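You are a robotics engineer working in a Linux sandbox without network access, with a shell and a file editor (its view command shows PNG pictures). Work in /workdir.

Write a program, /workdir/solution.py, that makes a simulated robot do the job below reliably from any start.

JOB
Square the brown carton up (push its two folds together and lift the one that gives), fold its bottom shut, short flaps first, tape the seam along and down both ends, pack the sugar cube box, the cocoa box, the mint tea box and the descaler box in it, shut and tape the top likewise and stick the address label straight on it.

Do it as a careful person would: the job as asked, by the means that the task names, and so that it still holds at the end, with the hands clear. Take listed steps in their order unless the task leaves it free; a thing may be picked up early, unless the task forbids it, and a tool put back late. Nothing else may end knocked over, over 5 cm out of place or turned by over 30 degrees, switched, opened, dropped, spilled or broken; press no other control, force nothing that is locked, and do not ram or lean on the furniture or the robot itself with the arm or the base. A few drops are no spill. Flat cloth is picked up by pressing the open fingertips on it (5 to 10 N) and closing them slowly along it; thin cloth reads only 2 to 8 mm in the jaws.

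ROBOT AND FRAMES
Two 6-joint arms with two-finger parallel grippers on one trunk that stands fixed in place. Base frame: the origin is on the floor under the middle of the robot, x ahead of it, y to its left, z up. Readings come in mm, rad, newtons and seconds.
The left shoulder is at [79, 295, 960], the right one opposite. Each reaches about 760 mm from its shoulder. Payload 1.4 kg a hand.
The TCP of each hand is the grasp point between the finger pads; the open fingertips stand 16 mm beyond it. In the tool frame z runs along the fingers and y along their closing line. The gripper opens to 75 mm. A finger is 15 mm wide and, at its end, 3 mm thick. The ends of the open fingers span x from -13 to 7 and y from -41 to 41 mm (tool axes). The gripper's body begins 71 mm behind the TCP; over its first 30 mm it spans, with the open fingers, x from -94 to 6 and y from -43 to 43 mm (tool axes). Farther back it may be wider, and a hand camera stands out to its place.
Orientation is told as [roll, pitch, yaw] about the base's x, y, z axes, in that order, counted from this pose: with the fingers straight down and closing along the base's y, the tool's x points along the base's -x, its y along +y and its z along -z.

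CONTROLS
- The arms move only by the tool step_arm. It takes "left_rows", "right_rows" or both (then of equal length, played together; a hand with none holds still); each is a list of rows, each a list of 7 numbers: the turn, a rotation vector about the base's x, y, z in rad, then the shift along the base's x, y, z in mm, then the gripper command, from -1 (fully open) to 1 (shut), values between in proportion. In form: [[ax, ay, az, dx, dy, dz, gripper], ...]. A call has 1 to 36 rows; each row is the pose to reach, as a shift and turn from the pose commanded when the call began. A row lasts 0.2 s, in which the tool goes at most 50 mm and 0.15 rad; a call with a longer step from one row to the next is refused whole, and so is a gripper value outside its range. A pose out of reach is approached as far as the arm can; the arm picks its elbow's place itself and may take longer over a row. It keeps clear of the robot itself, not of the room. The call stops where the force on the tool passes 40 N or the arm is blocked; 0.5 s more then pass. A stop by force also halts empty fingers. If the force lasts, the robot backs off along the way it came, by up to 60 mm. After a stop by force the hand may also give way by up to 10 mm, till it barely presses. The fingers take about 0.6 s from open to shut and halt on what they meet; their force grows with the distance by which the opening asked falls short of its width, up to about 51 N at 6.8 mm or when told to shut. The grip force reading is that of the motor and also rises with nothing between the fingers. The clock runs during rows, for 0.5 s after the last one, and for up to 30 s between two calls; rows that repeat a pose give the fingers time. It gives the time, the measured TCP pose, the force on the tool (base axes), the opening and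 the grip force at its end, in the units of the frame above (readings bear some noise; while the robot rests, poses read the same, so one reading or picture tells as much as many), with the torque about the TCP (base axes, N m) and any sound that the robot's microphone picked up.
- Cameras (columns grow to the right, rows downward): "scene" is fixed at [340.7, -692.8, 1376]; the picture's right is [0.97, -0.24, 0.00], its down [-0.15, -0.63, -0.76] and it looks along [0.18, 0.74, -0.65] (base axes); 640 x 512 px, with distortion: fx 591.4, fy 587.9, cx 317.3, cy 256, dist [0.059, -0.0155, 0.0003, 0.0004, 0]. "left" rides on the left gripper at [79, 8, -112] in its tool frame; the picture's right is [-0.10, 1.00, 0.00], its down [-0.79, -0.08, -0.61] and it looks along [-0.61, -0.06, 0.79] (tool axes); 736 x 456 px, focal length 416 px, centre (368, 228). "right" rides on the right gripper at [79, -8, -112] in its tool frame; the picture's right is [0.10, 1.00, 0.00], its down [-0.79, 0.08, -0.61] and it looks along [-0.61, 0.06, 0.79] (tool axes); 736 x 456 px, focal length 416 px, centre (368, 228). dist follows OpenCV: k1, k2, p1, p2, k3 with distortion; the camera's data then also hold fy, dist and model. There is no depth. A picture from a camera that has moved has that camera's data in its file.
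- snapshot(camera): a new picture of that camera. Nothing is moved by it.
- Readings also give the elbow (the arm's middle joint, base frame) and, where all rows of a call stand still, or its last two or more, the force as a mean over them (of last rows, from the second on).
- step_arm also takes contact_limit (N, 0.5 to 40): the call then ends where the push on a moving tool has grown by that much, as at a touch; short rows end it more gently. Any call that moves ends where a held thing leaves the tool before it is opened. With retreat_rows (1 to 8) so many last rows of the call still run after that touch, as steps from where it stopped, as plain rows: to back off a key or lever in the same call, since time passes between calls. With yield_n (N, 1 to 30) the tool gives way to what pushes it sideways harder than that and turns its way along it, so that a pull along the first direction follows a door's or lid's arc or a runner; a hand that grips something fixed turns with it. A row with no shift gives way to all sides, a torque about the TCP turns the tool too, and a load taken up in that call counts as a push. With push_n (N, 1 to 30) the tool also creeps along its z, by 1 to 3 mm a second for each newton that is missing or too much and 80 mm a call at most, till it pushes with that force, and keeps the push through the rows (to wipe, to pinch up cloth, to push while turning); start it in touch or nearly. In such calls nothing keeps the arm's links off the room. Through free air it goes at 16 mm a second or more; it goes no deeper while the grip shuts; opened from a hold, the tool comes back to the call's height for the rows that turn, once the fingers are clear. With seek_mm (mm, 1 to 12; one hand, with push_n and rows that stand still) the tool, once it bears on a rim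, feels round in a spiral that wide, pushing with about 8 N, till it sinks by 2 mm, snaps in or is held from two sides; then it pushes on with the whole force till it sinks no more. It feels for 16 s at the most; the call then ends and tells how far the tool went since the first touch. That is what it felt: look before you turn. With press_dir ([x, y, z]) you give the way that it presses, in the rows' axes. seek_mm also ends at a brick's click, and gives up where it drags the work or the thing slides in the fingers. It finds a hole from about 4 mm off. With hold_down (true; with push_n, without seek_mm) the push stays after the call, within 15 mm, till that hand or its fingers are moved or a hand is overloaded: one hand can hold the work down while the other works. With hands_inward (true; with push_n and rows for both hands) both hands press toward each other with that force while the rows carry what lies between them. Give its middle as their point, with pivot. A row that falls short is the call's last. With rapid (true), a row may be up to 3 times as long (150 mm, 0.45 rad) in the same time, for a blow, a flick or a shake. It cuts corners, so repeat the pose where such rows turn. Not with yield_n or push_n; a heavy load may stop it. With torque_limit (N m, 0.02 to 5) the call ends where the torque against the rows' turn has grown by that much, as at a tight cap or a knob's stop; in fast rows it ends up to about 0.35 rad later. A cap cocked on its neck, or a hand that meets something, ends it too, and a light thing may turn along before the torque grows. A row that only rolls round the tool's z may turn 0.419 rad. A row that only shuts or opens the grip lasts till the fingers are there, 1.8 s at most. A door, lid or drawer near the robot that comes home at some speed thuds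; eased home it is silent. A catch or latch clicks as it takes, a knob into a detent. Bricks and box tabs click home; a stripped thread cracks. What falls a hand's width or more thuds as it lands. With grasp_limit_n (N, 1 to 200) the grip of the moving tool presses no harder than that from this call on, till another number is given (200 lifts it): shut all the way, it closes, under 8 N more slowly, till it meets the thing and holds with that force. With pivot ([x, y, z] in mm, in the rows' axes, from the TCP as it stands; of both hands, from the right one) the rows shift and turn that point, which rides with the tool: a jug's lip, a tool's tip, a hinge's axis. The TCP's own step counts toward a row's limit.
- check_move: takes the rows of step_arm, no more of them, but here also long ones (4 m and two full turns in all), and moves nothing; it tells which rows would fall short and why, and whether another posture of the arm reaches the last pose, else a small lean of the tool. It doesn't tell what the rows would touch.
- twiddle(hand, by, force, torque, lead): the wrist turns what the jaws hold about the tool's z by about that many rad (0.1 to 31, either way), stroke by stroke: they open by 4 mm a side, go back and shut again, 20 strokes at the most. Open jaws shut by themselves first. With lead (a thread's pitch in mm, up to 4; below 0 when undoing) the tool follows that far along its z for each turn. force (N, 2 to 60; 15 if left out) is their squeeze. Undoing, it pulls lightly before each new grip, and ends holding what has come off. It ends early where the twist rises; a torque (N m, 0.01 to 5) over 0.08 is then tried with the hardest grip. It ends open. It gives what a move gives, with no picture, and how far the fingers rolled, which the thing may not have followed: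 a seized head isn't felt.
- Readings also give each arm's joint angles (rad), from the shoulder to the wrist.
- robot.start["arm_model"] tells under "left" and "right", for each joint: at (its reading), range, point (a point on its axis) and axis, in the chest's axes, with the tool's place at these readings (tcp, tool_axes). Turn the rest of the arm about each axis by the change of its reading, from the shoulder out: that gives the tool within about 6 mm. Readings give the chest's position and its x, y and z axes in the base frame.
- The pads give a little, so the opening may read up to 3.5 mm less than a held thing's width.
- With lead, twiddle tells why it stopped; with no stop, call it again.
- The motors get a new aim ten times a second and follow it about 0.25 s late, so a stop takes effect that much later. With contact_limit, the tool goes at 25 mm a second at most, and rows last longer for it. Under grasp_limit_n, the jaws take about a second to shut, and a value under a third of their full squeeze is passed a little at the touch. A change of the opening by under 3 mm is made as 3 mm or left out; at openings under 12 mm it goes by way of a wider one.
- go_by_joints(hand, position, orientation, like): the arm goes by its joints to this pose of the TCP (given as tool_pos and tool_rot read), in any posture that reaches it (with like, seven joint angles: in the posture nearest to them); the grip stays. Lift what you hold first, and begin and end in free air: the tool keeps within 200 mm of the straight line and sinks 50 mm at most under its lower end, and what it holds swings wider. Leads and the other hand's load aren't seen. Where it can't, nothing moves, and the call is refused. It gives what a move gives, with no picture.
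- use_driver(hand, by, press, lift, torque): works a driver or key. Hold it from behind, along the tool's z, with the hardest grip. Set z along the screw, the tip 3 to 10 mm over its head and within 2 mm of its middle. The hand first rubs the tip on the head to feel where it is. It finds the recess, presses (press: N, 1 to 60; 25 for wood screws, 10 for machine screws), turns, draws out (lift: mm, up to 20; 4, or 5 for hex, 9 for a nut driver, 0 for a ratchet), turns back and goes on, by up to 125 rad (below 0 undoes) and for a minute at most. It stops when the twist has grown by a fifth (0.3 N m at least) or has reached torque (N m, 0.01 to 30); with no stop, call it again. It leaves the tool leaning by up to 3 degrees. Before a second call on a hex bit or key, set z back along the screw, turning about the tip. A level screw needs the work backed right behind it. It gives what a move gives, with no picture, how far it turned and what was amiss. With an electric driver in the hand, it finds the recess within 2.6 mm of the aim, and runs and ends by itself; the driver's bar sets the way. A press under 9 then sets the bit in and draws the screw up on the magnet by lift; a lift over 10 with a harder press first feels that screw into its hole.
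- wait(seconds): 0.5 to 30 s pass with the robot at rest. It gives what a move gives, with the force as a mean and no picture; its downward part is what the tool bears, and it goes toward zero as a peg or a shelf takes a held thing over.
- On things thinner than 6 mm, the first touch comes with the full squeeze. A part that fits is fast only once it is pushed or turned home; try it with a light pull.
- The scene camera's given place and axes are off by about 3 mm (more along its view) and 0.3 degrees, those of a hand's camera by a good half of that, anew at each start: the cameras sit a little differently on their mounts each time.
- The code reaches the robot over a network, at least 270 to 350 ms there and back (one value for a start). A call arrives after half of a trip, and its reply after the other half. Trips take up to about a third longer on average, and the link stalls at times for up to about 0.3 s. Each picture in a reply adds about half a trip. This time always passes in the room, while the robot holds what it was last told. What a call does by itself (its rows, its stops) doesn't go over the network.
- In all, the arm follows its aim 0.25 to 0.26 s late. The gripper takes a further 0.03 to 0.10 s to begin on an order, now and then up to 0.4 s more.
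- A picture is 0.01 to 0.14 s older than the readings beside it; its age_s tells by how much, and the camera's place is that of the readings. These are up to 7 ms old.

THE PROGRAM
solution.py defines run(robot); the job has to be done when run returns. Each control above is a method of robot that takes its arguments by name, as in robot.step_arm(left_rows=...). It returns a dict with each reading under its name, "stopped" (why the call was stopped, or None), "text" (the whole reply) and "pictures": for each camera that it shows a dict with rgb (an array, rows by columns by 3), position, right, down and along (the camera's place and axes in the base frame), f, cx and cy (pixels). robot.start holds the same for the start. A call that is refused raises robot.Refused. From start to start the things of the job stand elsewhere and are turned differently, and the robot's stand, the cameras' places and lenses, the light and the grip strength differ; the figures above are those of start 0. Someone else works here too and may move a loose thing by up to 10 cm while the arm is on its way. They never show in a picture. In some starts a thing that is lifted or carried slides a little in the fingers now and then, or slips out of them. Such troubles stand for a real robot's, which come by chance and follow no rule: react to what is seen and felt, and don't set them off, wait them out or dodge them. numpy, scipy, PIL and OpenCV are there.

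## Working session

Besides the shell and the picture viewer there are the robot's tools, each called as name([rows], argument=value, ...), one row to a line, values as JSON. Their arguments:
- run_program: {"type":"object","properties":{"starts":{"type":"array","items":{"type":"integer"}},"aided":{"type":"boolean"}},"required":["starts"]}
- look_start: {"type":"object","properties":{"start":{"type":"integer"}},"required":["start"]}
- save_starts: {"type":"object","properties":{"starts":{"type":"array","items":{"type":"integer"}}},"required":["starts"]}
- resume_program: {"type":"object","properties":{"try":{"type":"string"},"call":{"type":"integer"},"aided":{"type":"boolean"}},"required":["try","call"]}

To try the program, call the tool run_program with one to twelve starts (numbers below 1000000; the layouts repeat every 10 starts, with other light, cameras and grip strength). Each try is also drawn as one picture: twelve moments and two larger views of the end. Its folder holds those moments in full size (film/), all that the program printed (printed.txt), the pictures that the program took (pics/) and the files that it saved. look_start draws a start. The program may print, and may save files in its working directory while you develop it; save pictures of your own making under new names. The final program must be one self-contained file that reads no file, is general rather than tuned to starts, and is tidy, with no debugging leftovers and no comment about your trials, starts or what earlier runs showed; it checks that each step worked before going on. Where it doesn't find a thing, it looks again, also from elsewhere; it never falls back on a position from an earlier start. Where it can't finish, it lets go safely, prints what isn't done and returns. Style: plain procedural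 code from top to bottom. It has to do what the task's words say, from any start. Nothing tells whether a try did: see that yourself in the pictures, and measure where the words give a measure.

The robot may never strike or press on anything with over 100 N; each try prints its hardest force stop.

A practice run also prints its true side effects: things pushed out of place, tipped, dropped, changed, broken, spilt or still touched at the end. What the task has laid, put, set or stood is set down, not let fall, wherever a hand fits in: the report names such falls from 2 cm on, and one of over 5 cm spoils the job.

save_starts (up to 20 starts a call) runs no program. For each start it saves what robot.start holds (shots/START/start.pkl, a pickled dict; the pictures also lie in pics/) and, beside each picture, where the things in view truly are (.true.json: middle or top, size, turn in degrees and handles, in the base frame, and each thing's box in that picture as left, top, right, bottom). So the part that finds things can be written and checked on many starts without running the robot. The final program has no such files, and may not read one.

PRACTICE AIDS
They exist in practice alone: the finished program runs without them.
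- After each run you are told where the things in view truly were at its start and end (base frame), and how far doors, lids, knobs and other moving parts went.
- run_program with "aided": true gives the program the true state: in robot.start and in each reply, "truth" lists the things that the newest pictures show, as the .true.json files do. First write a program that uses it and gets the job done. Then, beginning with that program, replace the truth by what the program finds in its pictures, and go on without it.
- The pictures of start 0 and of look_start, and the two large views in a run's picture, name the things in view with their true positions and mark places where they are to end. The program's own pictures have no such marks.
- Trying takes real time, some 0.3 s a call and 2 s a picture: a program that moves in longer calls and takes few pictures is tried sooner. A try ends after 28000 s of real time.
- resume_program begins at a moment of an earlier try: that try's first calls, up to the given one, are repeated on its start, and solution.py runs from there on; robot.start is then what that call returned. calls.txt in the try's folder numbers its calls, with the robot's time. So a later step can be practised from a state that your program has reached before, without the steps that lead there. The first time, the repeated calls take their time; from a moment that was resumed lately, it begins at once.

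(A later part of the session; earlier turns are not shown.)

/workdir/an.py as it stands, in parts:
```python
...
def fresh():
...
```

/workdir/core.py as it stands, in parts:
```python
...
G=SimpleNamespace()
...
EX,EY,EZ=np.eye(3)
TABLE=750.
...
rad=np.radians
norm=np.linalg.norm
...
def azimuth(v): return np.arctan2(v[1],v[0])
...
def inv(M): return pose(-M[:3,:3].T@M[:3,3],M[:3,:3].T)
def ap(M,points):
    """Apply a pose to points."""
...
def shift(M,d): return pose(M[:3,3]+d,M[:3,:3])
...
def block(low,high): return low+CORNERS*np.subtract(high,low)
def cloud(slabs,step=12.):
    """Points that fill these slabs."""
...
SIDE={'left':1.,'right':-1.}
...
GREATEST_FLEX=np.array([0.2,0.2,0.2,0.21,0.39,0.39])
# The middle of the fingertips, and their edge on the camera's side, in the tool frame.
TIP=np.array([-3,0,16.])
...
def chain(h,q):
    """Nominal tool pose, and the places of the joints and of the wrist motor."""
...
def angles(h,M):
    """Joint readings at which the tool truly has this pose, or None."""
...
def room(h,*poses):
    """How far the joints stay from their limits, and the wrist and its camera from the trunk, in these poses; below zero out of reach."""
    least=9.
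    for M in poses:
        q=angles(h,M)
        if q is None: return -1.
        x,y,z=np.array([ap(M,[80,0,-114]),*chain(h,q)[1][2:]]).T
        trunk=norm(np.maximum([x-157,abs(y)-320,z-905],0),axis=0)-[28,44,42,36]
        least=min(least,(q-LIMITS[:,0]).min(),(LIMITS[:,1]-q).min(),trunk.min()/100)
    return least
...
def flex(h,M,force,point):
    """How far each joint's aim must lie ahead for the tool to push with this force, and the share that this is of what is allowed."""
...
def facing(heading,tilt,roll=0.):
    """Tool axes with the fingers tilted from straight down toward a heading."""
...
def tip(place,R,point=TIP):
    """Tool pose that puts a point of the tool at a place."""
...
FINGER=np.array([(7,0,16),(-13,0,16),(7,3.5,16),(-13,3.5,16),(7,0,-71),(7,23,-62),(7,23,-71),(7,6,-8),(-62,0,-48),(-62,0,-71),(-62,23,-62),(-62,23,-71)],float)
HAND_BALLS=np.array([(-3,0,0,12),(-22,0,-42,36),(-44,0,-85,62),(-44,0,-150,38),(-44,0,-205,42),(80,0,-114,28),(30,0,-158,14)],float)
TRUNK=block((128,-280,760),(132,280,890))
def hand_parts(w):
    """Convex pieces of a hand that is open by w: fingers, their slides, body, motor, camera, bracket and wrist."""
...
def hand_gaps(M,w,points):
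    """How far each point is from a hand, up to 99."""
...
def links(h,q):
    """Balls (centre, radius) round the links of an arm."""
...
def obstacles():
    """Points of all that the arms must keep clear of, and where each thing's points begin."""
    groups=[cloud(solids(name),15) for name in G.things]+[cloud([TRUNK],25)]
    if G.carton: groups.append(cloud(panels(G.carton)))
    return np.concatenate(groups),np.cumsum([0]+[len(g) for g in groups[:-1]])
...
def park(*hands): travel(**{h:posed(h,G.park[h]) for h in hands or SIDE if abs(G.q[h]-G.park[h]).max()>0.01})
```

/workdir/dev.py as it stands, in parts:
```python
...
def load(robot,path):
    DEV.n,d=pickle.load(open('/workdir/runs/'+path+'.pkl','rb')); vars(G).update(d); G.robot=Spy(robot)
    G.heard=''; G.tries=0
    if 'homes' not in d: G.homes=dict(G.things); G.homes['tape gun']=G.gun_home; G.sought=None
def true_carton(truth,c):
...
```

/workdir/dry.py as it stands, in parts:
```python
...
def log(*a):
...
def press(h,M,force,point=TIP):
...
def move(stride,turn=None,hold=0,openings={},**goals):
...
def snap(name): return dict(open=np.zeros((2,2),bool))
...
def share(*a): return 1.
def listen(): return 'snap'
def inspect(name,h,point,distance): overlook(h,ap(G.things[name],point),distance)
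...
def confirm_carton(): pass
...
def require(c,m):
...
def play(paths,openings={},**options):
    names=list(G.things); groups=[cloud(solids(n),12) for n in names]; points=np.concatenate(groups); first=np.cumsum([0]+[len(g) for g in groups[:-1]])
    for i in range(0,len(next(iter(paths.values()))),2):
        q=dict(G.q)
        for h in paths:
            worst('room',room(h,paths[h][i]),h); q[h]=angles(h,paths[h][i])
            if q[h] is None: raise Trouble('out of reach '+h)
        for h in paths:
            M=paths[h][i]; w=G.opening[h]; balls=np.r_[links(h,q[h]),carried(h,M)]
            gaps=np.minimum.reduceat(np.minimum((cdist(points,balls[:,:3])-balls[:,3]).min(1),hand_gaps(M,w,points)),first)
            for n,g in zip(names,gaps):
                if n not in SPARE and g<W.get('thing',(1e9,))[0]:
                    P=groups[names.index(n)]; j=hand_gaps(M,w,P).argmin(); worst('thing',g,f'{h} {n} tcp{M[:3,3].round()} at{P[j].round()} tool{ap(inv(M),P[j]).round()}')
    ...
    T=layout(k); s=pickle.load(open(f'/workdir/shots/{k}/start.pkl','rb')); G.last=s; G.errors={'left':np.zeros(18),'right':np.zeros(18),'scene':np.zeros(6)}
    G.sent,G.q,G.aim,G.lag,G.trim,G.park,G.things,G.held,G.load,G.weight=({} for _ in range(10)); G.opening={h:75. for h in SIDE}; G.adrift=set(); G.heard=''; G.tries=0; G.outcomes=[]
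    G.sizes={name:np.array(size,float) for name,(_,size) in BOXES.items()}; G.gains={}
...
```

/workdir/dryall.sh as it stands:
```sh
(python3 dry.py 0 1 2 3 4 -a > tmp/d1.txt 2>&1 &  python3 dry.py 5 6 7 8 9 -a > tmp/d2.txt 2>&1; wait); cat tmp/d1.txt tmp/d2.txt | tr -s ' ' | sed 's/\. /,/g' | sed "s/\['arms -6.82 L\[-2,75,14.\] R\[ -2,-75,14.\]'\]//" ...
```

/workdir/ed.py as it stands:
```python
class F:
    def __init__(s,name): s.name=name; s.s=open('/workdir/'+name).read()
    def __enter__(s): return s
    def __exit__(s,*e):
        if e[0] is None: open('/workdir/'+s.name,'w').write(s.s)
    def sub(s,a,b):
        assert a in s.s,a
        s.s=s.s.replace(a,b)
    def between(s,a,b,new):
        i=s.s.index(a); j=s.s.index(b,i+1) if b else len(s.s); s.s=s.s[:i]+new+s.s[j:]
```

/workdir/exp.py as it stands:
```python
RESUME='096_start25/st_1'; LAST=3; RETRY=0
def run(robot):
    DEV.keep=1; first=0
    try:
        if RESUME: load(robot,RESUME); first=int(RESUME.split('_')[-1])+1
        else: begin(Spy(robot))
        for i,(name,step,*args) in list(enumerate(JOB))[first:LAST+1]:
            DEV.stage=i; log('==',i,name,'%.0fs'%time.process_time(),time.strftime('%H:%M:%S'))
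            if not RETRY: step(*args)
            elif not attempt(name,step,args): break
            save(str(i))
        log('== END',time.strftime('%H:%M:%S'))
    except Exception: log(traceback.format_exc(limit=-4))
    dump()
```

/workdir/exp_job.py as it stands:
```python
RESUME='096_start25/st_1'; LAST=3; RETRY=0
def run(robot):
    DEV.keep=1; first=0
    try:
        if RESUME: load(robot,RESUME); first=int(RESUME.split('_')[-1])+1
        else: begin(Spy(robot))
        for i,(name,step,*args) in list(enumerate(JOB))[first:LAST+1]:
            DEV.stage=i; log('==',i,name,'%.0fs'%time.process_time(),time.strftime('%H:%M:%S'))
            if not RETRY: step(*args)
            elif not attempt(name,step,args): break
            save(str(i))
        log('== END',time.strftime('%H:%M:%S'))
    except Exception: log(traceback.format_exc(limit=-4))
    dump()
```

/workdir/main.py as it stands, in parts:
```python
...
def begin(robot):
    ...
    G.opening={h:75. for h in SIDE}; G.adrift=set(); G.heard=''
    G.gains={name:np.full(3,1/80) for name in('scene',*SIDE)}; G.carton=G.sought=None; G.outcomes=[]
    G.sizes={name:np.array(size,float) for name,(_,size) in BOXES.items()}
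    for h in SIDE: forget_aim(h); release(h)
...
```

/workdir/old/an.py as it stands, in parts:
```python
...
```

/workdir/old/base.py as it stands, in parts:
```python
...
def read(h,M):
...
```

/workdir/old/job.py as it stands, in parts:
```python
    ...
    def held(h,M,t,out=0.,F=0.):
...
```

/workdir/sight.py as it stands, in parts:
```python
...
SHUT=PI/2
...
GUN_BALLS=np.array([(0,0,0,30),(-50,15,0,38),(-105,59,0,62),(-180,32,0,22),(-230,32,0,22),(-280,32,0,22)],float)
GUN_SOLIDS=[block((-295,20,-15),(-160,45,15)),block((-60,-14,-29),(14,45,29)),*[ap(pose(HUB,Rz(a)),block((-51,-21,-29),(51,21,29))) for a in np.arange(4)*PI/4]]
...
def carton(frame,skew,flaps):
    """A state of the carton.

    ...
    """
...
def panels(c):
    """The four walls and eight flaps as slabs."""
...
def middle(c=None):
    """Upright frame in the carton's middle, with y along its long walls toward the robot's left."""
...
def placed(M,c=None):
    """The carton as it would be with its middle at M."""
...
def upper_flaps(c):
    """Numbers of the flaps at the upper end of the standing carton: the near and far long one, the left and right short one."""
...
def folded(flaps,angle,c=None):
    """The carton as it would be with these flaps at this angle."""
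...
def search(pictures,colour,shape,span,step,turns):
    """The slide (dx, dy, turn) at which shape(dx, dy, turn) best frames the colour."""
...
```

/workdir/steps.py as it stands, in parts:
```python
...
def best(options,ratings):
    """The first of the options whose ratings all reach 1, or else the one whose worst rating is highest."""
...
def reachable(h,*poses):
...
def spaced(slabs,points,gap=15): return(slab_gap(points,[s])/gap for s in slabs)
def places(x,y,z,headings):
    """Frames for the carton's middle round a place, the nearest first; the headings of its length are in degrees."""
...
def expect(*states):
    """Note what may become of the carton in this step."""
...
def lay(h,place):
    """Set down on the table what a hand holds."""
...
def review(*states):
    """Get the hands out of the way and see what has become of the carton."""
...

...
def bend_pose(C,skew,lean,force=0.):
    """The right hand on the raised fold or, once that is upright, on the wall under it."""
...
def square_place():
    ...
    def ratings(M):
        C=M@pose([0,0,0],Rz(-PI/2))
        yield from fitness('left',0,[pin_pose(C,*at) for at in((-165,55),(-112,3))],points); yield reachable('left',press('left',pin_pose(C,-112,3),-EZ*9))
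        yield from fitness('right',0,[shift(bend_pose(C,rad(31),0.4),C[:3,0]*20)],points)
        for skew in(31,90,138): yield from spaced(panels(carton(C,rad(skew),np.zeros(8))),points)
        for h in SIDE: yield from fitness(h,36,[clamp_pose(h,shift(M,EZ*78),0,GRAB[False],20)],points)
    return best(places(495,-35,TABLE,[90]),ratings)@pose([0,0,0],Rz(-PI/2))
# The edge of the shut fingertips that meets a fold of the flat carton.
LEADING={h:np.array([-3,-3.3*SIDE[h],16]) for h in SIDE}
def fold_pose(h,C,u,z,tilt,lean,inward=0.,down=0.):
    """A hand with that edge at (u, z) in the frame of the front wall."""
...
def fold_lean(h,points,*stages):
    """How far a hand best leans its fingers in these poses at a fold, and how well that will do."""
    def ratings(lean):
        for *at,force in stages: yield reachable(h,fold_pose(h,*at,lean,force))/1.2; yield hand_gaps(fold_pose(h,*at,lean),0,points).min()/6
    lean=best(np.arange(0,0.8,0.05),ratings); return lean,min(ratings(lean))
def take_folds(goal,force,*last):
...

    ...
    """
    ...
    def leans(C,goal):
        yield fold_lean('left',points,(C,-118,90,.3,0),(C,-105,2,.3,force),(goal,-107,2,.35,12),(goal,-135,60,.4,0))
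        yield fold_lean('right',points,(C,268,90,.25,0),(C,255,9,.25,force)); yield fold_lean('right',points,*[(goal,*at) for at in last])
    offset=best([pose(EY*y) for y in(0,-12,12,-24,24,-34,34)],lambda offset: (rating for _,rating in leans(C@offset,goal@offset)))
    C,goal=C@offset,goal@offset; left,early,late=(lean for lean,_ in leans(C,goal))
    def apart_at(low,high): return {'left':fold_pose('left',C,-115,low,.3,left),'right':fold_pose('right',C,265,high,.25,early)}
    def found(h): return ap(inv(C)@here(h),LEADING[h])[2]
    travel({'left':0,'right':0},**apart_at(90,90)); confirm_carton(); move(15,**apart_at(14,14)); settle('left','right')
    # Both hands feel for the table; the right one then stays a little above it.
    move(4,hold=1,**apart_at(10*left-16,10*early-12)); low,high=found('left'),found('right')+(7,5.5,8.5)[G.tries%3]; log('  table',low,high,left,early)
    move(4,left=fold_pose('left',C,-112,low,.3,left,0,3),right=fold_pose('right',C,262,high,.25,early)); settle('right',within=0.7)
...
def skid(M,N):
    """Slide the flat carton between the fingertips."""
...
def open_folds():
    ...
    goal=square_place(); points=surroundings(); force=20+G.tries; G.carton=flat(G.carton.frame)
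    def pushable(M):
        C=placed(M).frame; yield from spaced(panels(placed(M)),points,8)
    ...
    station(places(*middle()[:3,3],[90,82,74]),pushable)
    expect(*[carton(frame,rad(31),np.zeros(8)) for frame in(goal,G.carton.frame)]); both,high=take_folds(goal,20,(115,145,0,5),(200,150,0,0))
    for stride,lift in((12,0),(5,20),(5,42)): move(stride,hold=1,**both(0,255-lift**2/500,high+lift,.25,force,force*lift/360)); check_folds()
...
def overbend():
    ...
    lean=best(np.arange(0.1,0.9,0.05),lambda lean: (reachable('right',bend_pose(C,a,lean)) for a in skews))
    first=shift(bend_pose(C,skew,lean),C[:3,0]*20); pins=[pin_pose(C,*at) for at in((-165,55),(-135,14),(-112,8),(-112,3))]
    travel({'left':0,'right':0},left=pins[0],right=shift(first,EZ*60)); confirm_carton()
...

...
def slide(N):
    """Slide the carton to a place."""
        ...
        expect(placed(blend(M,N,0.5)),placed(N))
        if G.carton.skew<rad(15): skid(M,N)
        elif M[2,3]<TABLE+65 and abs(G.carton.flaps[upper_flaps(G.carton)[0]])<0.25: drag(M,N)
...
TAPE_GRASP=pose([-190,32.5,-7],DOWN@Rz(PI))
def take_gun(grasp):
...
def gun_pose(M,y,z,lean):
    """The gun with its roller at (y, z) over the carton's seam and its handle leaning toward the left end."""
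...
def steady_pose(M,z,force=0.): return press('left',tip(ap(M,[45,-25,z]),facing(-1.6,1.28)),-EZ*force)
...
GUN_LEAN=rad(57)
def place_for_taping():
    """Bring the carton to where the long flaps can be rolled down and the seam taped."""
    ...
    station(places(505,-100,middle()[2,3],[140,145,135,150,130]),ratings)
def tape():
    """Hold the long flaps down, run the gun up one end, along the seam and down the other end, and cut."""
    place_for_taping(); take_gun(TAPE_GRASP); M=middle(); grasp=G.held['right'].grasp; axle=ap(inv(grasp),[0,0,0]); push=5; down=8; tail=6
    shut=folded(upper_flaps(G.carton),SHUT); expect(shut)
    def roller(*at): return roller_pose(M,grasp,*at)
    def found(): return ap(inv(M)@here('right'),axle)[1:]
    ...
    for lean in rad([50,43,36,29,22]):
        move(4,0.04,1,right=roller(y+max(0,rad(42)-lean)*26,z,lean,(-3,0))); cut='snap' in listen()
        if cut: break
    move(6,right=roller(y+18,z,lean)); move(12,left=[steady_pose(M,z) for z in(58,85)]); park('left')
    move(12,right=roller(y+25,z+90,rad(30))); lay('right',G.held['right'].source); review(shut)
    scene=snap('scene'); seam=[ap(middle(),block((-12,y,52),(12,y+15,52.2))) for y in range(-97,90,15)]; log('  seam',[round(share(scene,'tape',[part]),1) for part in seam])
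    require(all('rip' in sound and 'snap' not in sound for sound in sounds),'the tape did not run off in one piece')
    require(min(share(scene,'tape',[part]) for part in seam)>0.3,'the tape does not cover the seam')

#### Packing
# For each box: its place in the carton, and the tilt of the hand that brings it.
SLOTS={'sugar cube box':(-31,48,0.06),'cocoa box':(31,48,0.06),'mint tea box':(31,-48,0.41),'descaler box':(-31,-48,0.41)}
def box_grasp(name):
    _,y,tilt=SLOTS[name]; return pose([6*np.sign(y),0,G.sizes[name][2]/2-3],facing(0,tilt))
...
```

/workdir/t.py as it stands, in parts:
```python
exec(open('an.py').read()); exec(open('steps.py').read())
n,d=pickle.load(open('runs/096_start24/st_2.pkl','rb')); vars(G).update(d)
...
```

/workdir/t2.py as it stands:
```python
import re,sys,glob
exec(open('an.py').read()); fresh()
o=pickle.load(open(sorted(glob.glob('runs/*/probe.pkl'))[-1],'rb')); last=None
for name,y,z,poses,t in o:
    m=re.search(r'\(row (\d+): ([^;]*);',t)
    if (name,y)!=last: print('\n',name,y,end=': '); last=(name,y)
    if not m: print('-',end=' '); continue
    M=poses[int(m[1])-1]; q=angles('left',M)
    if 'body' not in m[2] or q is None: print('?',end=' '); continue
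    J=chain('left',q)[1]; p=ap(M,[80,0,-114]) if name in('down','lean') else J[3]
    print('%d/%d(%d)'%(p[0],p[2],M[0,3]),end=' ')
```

```bash
cd /workdir && python3 t2.py
```

```text
 pin -120: 192/844(325) 192/864(325) 167/884(300) 147/904(280) 142/924(275) 142/944(275) 142/964(275) 107/984(240) - - ? ? 
 pin 30: 192/844(325) 192/864(325) 172/884(305) 147/904(280) 142/924(275) 142/944(275) 142/964(275) 107/984(240) - - - - 
 pin3 -120: 225/810(380) 225/830(380) 200/850(355) 190/870(345) 155/890(310) 120/910(275) 120/930(275) 115/950(270) - - - - 
 pin3 30: 225/810(380) 225/830(380) 225/850(380) 195/870(350) 160/890(315) 120/910(275) 120/930(275) 115/950(270) - - - - 
 down -120: ? ? ? ? ? ? ? ? ? ? ? ? 
 down 30: 180/849(260) - - - - - - - - - - - 
 lean -120: 180/796(305) 185/816(310) 185/836(310) 185/856(310) - - - - - - - - 
 lean 30: 185/796(310) 185/816(310) 185/836(310) 185/856(310) - - - - - - - - 
 side -120: 230/849(300) 190/869(260) 175/889(245) 175/909(245) 180/929(250) 175/949(245) 175/969(245) 175/989(245) - - - - 
 side 30: 245/849(315) ? 175/889(245) 175/909(245) 180/929(250) 180/949(250) 180/969(250) 175/989(245) - - - - 
```

```bash
cd /workdir && cat > t2.py <<'E'
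import re,sys,glob
exec(open('an.py').read()); fresh()
bad=[];ok=[]
for f in glob.glob('runs/10[02]*/probe.pkl'):
  for name,y,z,poses,t in pickle.load(open(f,'rb')):
    m=re.search(r'\(row (\d+): ([^;]*);',t)
    if not m: ok+=[(name,M) for M in poses[::3]]; continue
    if 'body' not in m[2]: continue
    k=int(m[1])-1
    if z>=750: bad.append((name,poses[k]))
    ok+=[(name,M) for M in poses[max(0,k-3):k]]
B=HAND_BALLS[2:6]
def gap(M,X,Z,B=B):
    x,y,z=ap(M,B[:,:3]).T; return (np.hypot(np.maximum(x-X,0),np.maximum(z-Z,0))-B[:,3]).min()
for X,Z in ((155,835),(155,845),(158,845),(158,850),(160,855)):
    b=np.array([gap(M,X,Z) for _,M in bad]); o=np.array([gap(M,X,Z) for _,M in ok])
    print(X,Z,'bad max',np.sort(b)[-6:],'ok min',np.sort(o)[:40:5])
    print({n:(round(max(g for g,(k,_) in zip(b,bad) if k==n)),round(min(g for g,(k,_) in zip(o,ok) if k==n))) for n in set(k for k,_ in bad)})
E
python3 t2.py
```

```text
155 835 bad max [30.4 30.7 34.7 34.7 34.7 43.1] ok min [-12.5  -7.5  -7.5  -4.7  -3.5  -2.5  -2.5  -2.5]
{'down': (5, 3), 'side': (26, -12), 'pin3': (30, -7), 'pin': (43, -4), 'lean': (9, 2), 'pin2': (35, -2)}
155 845 bad max [21.  21.8 24.8 24.8 25.2 33.1] ok min [-13.2 -12.5  -9.8  -7.5  -7.5  -6.5  -5.6  -4.7]
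{'down': (-5, -4), 'side': (19, -12), 'pin3': (21, -13), 'pin': (33, -13), 'lean': (4, 2), 'pin2': (25, -2)}
158 845 bad max [20.  20.4 24.2 24.5 24.5 33.1] ok min [-15.6 -14.1 -11.6 -10.5 -10.5  -8.7  -8.4  -7.3]
{'down': (-6, -4), 'side': (17, -15), 'pin3': (20, -16), 'pin': (33, -14), 'lean': (2, -1), 'pin2': (24, -5)}
158 850 bad max [15.3 16.  19.5 19.5 19.5 28.1] ok min [-18.9 -15.6 -15.5 -11.6 -10.5 -10.5  -9.7  -9. ]
{'down': (-11, -9), 'side': (14, -15), 'pin3': (15, -19), 'pin': (28, -18), 'lean': (0, -1), 'pin2': (20, -5)}
160 855 bad max [ 9.9 10.6 14.1 14.3 14.3 23.1] ok min [-24.  -20.7 -18.2 -16.1 -13.7 -12.5 -12.5 -12.5]
{'down': (-16, -14), 'side': (9, -17), 'pin3': (10, -24), 'pin': (23, -24), 'lean': (-3, -6), 'pin2': (14, -7)}
```

```bash
cd /workdir && cat >> t2.py <<'E'
print()
def gap2(M,X,Z,V):
    x,y,z=ap(M,V).T; return np.maximum(x-X,z-Z).min()
parts=hand_parts(75)
V=np.concatenate([cloud([s],25) for s in parts[6:] if len(s)==8]); print(len(V))
for X,Z in ((155,845),(158,850),(160,860),(160,870)):
    b=np.array([gap2(M,X,Z,V) for _,M in bad]); o=np.array([gap2(M,X,Z,V) for _,M in ok])
    print(X,Z,{n:(round(max(g for g,(k,_) in zip(b,bad) if k==n)),round(min(g for g,(k,_) in zip(o,ok) if k==n))) for n in sorted(set(k for k,_ in bad))})
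print([(n,M[:3,3].round(),round(gap2(M,158,850,V))) for n,M in bad if gap2(M,158,850,V)>8])
E
python3 t2.py | tail -7 | tr -s ' '
```

```text
378
155 845 {'down': (3, 3), 'lean': (14, 6), 'pin': (54, -12), 'pin2': (44, 3), 'pin3': (33, -10), 'side': (2, -18)}
158 850 {'down': (-2, -2), 'lean': (11, 2), 'pin': (49, -17), 'pin2': (39, 0), 'pin3': (28, -14), 'side': (-1, -21)}
160 860 {'down': (-12, -9), 'lean': (4, -8), 'pin': (39, -27), 'pin2': (29, -6), 'pin3': (18, -24), 'side': (-4, -23)}
160 870 {'down': (-13, -19), 'lean': (1, -18), 'pin': (29, -27), 'pin2': (19, -16), 'pin3': (8, -34), 'side': (-14, -23)}
[('pin', array([275., 130., 840.]), 11), ('pin', array([270., 130., 862.]), 27), ('pin', array([210., 130., 884.]), 49), ('pin2', array([275., 130., 840.]), 17), ('pin2', array([250., 130., 862.]), 39), ('pin3', array([270., 130., 884.]), 28), ('pin', array([ 275., -120., 835.]), 9), ('pin', array([ 275., -120., 855.]), 20), ('pin', array([ 240., -120., 875.]), 40), ('pin', array([275., 30., 835.]), 9), ('pin', array([275., 30., 855.]), 20), ('pin', array([240., 30., 875.]), 40), ('pin3', array([ 270., -120., 875.]), 19), ('pin3', array([270., 30., 875.]), 19), ('lean', array([ 310., -120., 795.]), 11), ('lean', array([310., 30., 795.]), 11)]
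```

```bash
cd /workdir && python3 - <<'E'
from ed import F
with F('core.py') as f:
    f.sub("""        x,y,z=np.array([ap(M,[80,0,-114]),*chain(h,q)[1][2:]]).T
        trunk=norm(np.maximum([x-157,abs(y)-320,z-905],0),axis=0)-[28,44,42,36]
""","""        centres=abs(ap(M,[[80,0,-114],[-44,0,-166]])); trunk=norm(np.maximum(centres-TRUNK[:,None],0),axis=2)-[28,41]
""")
    f.sub("# The middle of the fingertips,","# The upper front corners of the two blocks that make up the robot's trunk.\nTRUNK=np.array([[157,330,863],[103,330,950.]])\n# The middle of the fingertips,")
    f.sub("TRUNK=block((128,-280,760),(132,280,890))\n","")
    f.sub("+[cloud([TRUNK],25)]","+[cloud([block((x-29,-y,z-100),(x-25,y,z-25)) for x,y,z in TRUNK],25)]")
with F('dry.py') as f:
    f.sub("    names=list(G.things);","    paths={h:[shift(M,EZ*max(0,TABLE-ap(M,FINGER[:4])[:,2].min())) for M in path] for h,path in paths.items()}\n    names=list(G.things);")
E
time UPTO='turn the bottom up' sh dryall.sh
```

```text
== layout 0 front 311.0
 open the carton: -> [ 495,-114.] 90 1s ['thing 0.21 right tape gun tcp[ 425,-319,766.] at[ 503,-378,808.] tool[-92,-23,-50.]'] 
== layout 1 front 318.0
 open the carton: -> [495,-84.] 90 2s ['thing -1.53 right tape gun tcp[ 488,-263,767.] at[ 506,-284,808.] tool[-40,-10,-27.]'] 
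== layout 2 front 315.0
 open the carton: -> [480,-69.] 90 2s ['thing 3.57 right tape gun tcp[ 452,-228,766.] at[ 533,-268,808.] tool[-81,-28,-51.]'] 
== layout 3 front 307.0
 open the carton: -> [ 480,-159.] 90 2s ['thing 0.49 left label tcp[493,82,767.] at[559,116,825.] tool[-72,24,-55.]'] 
== layout 4 front 265.0
 open the carton: -> [ 465,-159.] 90 3s ['thing 0.54 right tape gun tcp[ 375,-326,766.] at[ 461,-375,808.] tool[-92,-25,-50.]'] ['0.46 @45 square_place'] 
 square the carton: -> [465,-95.] 90 8s ['room -0.04 left pressed line 135 #0'] 
== layout 5 front 358.0
 open the carton: -> [ 495,-144.] 90 4s ['thing -3.03 right tape gun tcp[ 586,-379,767.] at[ 571,-410,808.] tool[ 4,-15,-52.]'] 
== layout 6 front 250.0
== layout 7 front 350.0
 open the carton: -> [ 525,-174.] 90 4s ['thing -6.39 left mint tea box tcp[513,93,768.] at[506,109,790.] tool[ -2,8,-27.]'] ['-0.40 @6 take_folds'] 
== layout 8 front 239.0
 open the carton: -> [465,-99.] 90 4s ['thing -7.04 right tape gun tcp[ 481,-270,766.] at[ 489,-292,808.] tool[ -2,-12,-47.]'] ['0.10 @7 square_place'] 
 square the carton: -> [465,-35.] 90 9s ['room -0.04 left pressed line 135 #0', 'thing 1.28 right tape gun tcp[ 445,-296,826.] at[ 439,-298,808.] tool[ 8,-4,17.]'] 
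== layout 9 front 298.0
 open the carton: -> [ 495,-114.] 90 1s ['thing -3.35 right tape gun tcp[ 418,-313,766.] at[ 463,-347,808.] tool[-49,-16,-48.]'] 
real	1m12.874s
user	2m14.654s
sys	0m0.659s
```

```bash
cd /workdir && python3 - <<'E'
from ed import F
with F('steps.py') as f:
    f.sub("""    def apart_at(low,high): return {'left':fold_pose('left',C,-115,low,.3,left),'right':fold_pose('right',C,265,high,.25,early)}""","""    def beside(gap,low,high): return {'left':fold_pose('left',C,-105-gap,low,.3,left),'right':fold_pose('right',C,255+gap,high,.25,early)}""")
    f.sub("**apart_at(90,90)); confirm_carton(); move(15,**apart_at(14,14))","**beside(8,90,90)); confirm_carton(); move(15,**beside(8,14,14))")
    f.sub("**apart_at(10*left-16,10*early-12))","**beside(7,10*left-16,10*early-12))")
    f.sub("(C,-118,90,.3,0),(C,-105,2,.3,force),","(C,-113,90,.3,0),(C,-112,2,.3,0),(C,-105,2,.3,force),")
    f.sub("(C,268,90,.25,0),(C,255,9,.25,force))","(C,263,90,.25,0),(C,262,2,.25,0),(C,255,9,.25,force))")
    f.sub("""        for *at,force in stages: yield reachable(h,fold_pose(h,*at,lean,force))/1.2; yield hand_gaps(fold_pose(h,*at,lean),0,points).min()/6""","""        for *at,force in stages:
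            yield reachable(h,fold_pose(h,*at,lean,force))/1.2; yield (hand_gaps(fold_pose(h,*at,lean),0,points).min()+4)/10""")
    f.sub("        if G.carton.skew<rad(15): skid(M,N)","        if G.carton.skew<rad(15): log('  skid',M[:2,3],N[:2,3],np.degrees([azimuth(M[:3,1]),azimuth(N[:3,1])])); skid(M,N)")
E
for k in 5 7 8; do UPTO='open the carton' python3 dry.py $k -v -a | grep -v -e fold_lean -e route | tr -s ' ' | cut -c1-170; done
```

```text
== layout 5 front 358.0
 best of rated 1.00 @1 square_place.<locals>.ratings
 best of rated 1.00 @4 open_folds.<locals>.pushable
 skid [ 529.1 -190.7] [ 529.1 -190.7] [106. 82.]
 best of rated 0.31 @4 take_folds.<locals>.<lambda>
 table 5.285365280330712 11.589555756588174 0.35000000000000003 0.4
 folds 366.40702533947604
 best of rated 0.96 @1 take_folds.<locals>.<lambda>
 table 5.285365280330717 12.880814553344276 0.35000000000000003 0.55
 folds 366.43207598640225
 folds 366.43207598640225
 folds 366.60212164284246
 folds 366.21756225962145
 open the carton: -> [ 495. -144.] 90 3s ['thing -3.06 right tape gun tcp[ 586. -376. 767.] at[ 571. -410. 808.] tool[ 4. -17. -52.]'] ['0.31 @4 take_folds'] 
== layout 7 front 350.0
 best of rated 0.82 @43 square_place.<locals>.ratings
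 best of rated 1.00 @4 open_folds.<locals>.pushable
 skid [ 517.1 -107.1] [ 517.1 -107.1] [81.8 90. ]
 best of rated -0.11 @8 take_folds.<locals>.<lambda>
 table 7.0029592272711785 7.8164330655399805 0.55 0.0
 folds 366.35131154202077
 best of rated 0.82 @6 take_folds.<locals>.<lambda>
 table 5.729792924719721 7.8164330655399805 0.4 0.0
 folds 366.3569026398305
 folds 366.3569026398305
 folds 366.2262647979955
 folds 365.50988596811067
 open the carton: -> [ 525. -174.] 90 4s ['thing -3.04 left mint tea box tcp[500. 92. 768.] at[516. 105. 790.] tool[-25. 8. -15.]'] ['-0.11 @8 take_folds'] 
== layout 8 front 239.0
 best of rated 0.10 @7 square_place.<locals>.ratings
 best of rated 1.00 @4 open_folds.<locals>.pushable
 skid [435.5 -77.7] [435.5 -77.7] [104.2 90. ]
 best of rated 0.67 @2 take_folds.<locals>.<lambda>
 table 2.009537405297065 7.8164330655399805 0.0 0.0
 folds 366.3985910360912
 best of rated 1.00 @4 take_folds.<locals>.<lambda>
 table 2.009537405297065 13.287324128518682 0.0 0.6000000000000001
 folds 366.52848910437325
 folds 366.52848910437325
 folds 366.8992724229253
 folds 366.7359898709525
 open the carton: -> [465. -99.] 90 4s ['thing -3.78 right tape gun tcp[ 434. -278. 784.] at[ 446. -291. 808.] tool[-27. -6. -11.]'] ['0.10 @7 square_place'] 
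```

```bash
cd /workdir && python3 - <<'E'
from ed import F
with F('steps.py') as f:
    f.between("    def pushable(M):","    expect(*[carton(frame,rad(31)","""    def pushable(M,clear=True):
        C=placed(M).frame
        for h,u,z in(('left',-105,2),('right',255,9)):
            lean,rating=fold_lean(h,points,(C,u-8*SIDE[h],90,.3,0),(C,u,z,.3,20))
            yield 7-6*flex(h,fold_pose(h,C,u,z,.3,lean),C[:3,0]*20,LEADING[h])[1] if rating>-9 else 0
            if clear: yield rating; yield from spaced(panels(placed(M)),points,8)
    # The arms push hardest across their own length.
    if min(pushable(middle(),False))<0.7: slide(best(places(*middle()[:3,3],[90,82,74]),pushable))
""")
    f.sub("return best(places(495,-35,TABLE,[90]),ratings)@","return best(places(495,-35,TABLE,[90,82,98]),ratings)@")
    f.sub("[shift(bend_pose(C,rad(31),0.4),C[:3,0]*20)],points)","[shift(bend_pose(C,rad(31),0.4),C[:3,0]*15)],points)")
    f.sub("first=shift(bend_pose(C,skew,lean),C[:3,0]*20)","first=shift(bend_pose(C,skew,lean),C[:3,0]*15)")
    f.sub("for at in((-165,55),(-112,3))],points); yield","for at in((-165,55),(-135,14),(-112,3))],points); yield")
E
time UPTO='turn the bottom up' sh dryall.sh
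```

```text
== layout 0 front 311.0
== layout 1 front 318.0
== layout 2 front 315.0
== layout 3 front 307.0
== layout 4 front 265.0
 open the carton: -> [ 504,-174.] 98 6s ['0.32 @48 square_place'] 
== layout 5 front 358.0
 open the carton: -> [ 495,-144.] 90 4s ['thing -3.06 right tape gun tcp[ 586,-376,767.] at[ 571,-410,808.] tool[ 4,-17,-52.]'] ['0.31 @4 take_folds'] 
== layout 6 front 250.0
== layout 7 front 350.0
== layout 8 front 239.0
 open the carton: -> [504,-99.] 98 5s ['thing -3.78 right tape gun tcp[ 434,-278,784.] at[ 446,-291,808.] tool[-27,-6,-11.]'] ['0.40 @47 square_place'] 
== layout 9 front 298.0
real	1m11.278s
user	2m18.385s
sys	0m0.365s
```

```bash
cd /workdir && cat > t.py <<'E'
exec(open('an.py').read()); exec(open('steps.py').read())
for run in ('096_start27','096_start23'):
  for st in (8,20):
    try: n,d=pickle.load(open(f'runs/{run}/st_{st}.pkl','rb'))
    except Exception: continue
    vars(G).update(d); M=middle(); print(run,st,M[:3,3],np.degrees(azimuth(M[:3,1])))
    for x,y,hd,tl in ((45,-25,-1.6,1.28),(45,-25,-1.9,1.28),(45,0,-1.9,1.28),(55,10,-2.1,1.2),(50,0,-2.3,1.2)):
        P=tip(ap(M,[x,y,58]),facing(hd,tl)); arm=links('left',angles('left',P)); gun=gun_pose(M,85,56,GUN_LEAN); c=ap(gun,GUN_BALLS[:,:3])
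        D=cdist(arm[:,:3],c)-arm[:,3:]-GUN_BALLS[:,3]; i,j=np.unravel_index(D.argmin(),D.shape)
        gp=cloud(ap(gun,GUN_SOLIDS),10)
        print('  ',x,y,hd,'gap %.0f'%D.min(),i,j,arm[i],c[j],'hand gap %.0f'%hand_gaps(P,0,gp).min(),'room %.2f %.2f'%(room('left',P),room('left',press('left',P,-EZ*12))),'flex %.2f'%flex('left',P,-EZ*12,TIP)[1])
E
python3 t.py | tr -s ' '; grep -c leant runs/096_start2*/dbg.txt; grep leant runs/096_start27/dbg.txt | tr -s ' '| cut -c1-150
```

```text
096_start27 8 [492.9 -85.7 877. ] 139.2144036197119
 45 -25 -1.6 gap 29 4 5 [ 267.7 217.9 1128.4 56. ] [ 264. 111.9 1112.3] hand gap 34 room 0.38 0.50 flex 0.63
runs/096_start23/dbg.txt:0
runs/096_start24/dbg.txt:0
runs/096_start25/dbg.txt:0
runs/096_start27/dbg.txt:3
#251 t=691 L [539.4 -51.4 942. ] e=[-2.3 0.3 -0.7] F=[-6.6 2.7 1.1] w=0.0; ['the left forearm leant on something, up to 6 N', 'heard: rip']
#252 t=692 L [542.3 -51.3 943.7] e=[0.6 0.4 1. ] F=[-4.3 1.6 1.7] w=0.0; ['the left forearm leant on something, up to 5 N']
#253 t=695 L [542.4 -49.6 929.2] e=[ 20.4 -20.8 83. ] F=[-1. 0.3 14.3] w=0.0; ['the left forearm leant on something, up to 5 N']Traceback (most recent call last):
  File "/workdir/t.py", line 8, in <module>
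    P=tip(ap(M,[x,y,58]),facing(hd,tl)); arm=links('left',angles('left',P)); gun=gun_pose(M,85,56,GUN_LEAN); c=ap(gun,GUN_BALLS[:,:3])
                                             ~~~~~^^^^^^^^^^^^^^^^^^^^^^^^^
  File "core", line 240, in links
  File "core", line 94, in chain
TypeError: 'NoneType' object is not subscriptable
```

```bash
cd /workdir && python3 - <<'E'
from ed import F
with F('steps.py') as f:
    f.sub("(C,262,2,.25,0),(C,255,9,.25,force))","(C,262,2,.25,0),(C,254,35,.25,0),(C,255,9,.25,force))")
    f.sub('''def tape():
    """Hold the long flaps down, run the gun up one end, along the seam and down the other end, and cut."""
    place_for_taping(); take_gun(TAPE_GRASP); M=middle(); grasp=G.held['right'].grasp; axle=ap(inv(grasp),[0,0,0]); push=5; down=8; tail=6
    shut=folded(upper_flaps(G.carton),SHUT); expect(shut)
''','''def run_gun():
    """Hold the long flaps down, run the gun up one end, along the seam and down the other end, and cut."""
    M=middle(); grasp=G.held['right'].grasp; axle=ap(inv(grasp),[0,0,0]); push=5; down=8; tail=6
    shut=folded(upper_flaps(G.carton),SHUT); expect(shut)
''')
    f.between("        move(4,0.04,1,right=roller(y+max(0,rad(42)-lean)*26","\n#### Packing","""        move(4,0.04,1,right=roller(y+max(0,rad(42)-lean)*26,z,lean,(-3,0)))
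        if 'snap' in listen(): break
    G.taped=all('rip' in sound and 'snap' not in sound for sound in sounds)
    move(6,right=roller(y+18,z,lean)); move(12,left=[steady_pose(M,z) for z in(58,85)]); park('left'); move(12,right=roller(y+25,z+90,rad(30)))
def tape():
    \"\"\"Tape the seam at the upper end of the carton, and see that the tape lies on it.\"\"\"
    if not G.taped:
        place_for_taping(); take_gun(TAPE_GRASP); run_gun(); lay('right',G.held['right'].source)
    review(folded(upper_flaps(G.carton),SHUT)); scene=snap('scene'); whole,G.taped=G.taped,False
    seam=[share(scene,'tape',[ap(middle(),block((-12,y,52),(12,y+15,52.2)))]) for y in range(-97,90,15)]; log('  seam',np.array(seam))
    require(whole,'the tape did not run off in one piece'); require(min(seam)>0.3,'the tape does not cover the seam')
""")
with F('main.py') as f:
    f.sub("G.outcomes=[]\n","G.outcomes=[]; G.taped=False\n")
with F('dry.py') as f:
    f.sub("G.tries=0;","G.tries=0; G.taped=False;")
    f.sub("def listen(): return 'snap'","def listen(): return 'snap'")
with F('dev.py') as f:
    f.sub("G.tries=0\n","G.tries=0; G.taped=False\n")
E
sed -i "1s/.*/RESUME=None; LAST=99; RETRY=1/" exp.py; cp exp.py exp_job.py; sh mk.sh; time sh dryall.sh 'line 37'
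```

```text
== layout 0 front 311.0
 tape the seam: -> [ 475,-100.] 140 12s ['arms -0.75 L[-0,47,67.] R[ -1,-37,160.]'] 
 tape the seam: -> [520,-85.] 140 5s ['room -0.10 right pressed line 409 #0', 'arms 0.56 L[-0,47,69.] R[ 9,-53,214.]'] 
== layout 1 front 318.0
 tape the seam: -> [ 475,-100.] 140 10s ['arms -0.75 L[-0,47,67.] R[ -1,-37,160.]'] 
 tape the seam: -> [520,-85.] 140 5s ['room -0.10 right pressed line 409 #0', 'arms 0.56 L[ 0,47,69.] R[ 9,-53,214.]'] 
== layout 2 front 315.0
 tape the seam: -> [ 475,-100.] 140 10s ['arms -0.75 L[-0,47,67.] R[ -1,-37,160.]'] 
 tape the seam: -> [520,-85.] 140 5s ['room -0.10 right pressed line 409 #0', 'arms 0.56 L[ 0,47,69.] R[ 9,-53,214.]'] 
== layout 3 front 307.0
 tape the seam: -> [ 475,-100.] 140 11s ['arms -0.75 L[ 0,47,67.] R[ -1,-37,160.]'] 
 fold the short top flaps: -> [425,-40.] 156 4s ['room 0.01 right pressed line 301 #3'] 
 tape the seam: -> [520,-85.] 140 4s ['room -0.10 right pressed line 409 #0', 'arms 0.56 L[ 0,47,69.] R[ 9,-53,214.]'] 
== layout 4 front 265.0
 open the carton: -> [ 504,-174.] 98 5s ['0.32 @48 square_place'] 
 tape the seam: -> [ 475,-100.] 140 8s ['arms -0.75 L[-0,47,67.] R[ -1,-37,160.]'] 
 lay the carton down: -> [450,-20.] 90 6s ['thing 3.34 left beyond the boxes tcp[464,112,885.] at[499,364,845.] tool[ -87,-41,-239.]'] ['0.34 @14 tumble'] 
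 tape the seam: -> [ 490,-115.] 135 6s ['room -0.08 right pressed line 409 #0', 'arms 0.78 L[ 0,47,67.] R[ -6,-33,156.]'] 
== layout 5 front 358.0
 open the carton: -> [ 495,-144.] 90 4s ['thing -3.06 right tape gun tcp[ 586,-376,767.] at[ 571,-410,808.] tool[ 4,-17,-52.]'] ['0.31 @4 take_folds'] 
 tape the seam: -> [ 475,-100.] 140 8s ['arms -0.75 L[-0,47,67.] R[ -1,-37,160.]'] 
 fold the short top flaps: -> [425,-40.] 156 4s ['room 0.01 right pressed line 301 #3'] 
 tape the seam: -> [520,-85.] 140 5s ['room -0.10 right pressed line 409 #0', 'arms 0.56 L[ 0,47,69.] R[ 9,-53,214.]'] 
== layout 6 front 250.0
 tape the seam: -> [ 475,-100.] 140 11s ['arms -0.75 L[-0,47,67.] R[ -1,-37,160.]'] 
 tape the seam: -> [520,-85.] 140 5s ['room -0.10 right pressed line 409 #0', 'arms 0.56 L[ 0,47,69.] R[ 9,-53,214.]'] 
== layout 7 front 350.0
 tape the seam: -> [ 475,-100.] 140 9s ['arms -0.75 L[-0,47,67.] R[ -1,-37,160.]'] 
 lay the carton down: -> [510,-35.] 90 4s ['room -0.01 right pressed line 227 #1'] ['0.34 @15 tumble'] 
 fold the short top flaps: -> [425,-55.] 156 4s ['room -0.04 left'] 
 tape the seam: -> [520,-85.] 140 5s ['room -0.10 right pressed line 409 #0', 'arms 0.56 L[-0,47,69.] R[ 9,-53,214.]'] 
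== layout 8 front 239.0
 open the carton: -> [504,-99.] 98 5s ['thing -3.78 right tape gun tcp[ 434,-278,784.] at[ 446,-291,808.] tool[-27,-6,-11.]'] ['0.40 @47 square_place'] 
 tape the seam: -> [ 475,-100.] 140 11s ['arms -0.75 L[ 0,47,67.] R[ -1,-37,160.]'] 
 tape the seam: -> [520,-85.] 140 6s ['room -0.10 right pressed line 409 #0', 'arms 0.56 L[ 0,47,69.] R[ 9,-53,214.]'] 
== layout 9 front 298.0
 tape the seam: -> [ 475,-100.] 140 10s ['arms -0.75 L[-0,47,67.] R[ -1,-37,160.]'] 
 tape the seam: -> [520,-85.] 140 5s ['room -0.10 right pressed line 409 #0', 'arms 0.56 L[ 0,47,69.] R[ 9,-53,214.]'] 
real	5m58.539s
user	11m34.689s
sys	0m2.437s
```

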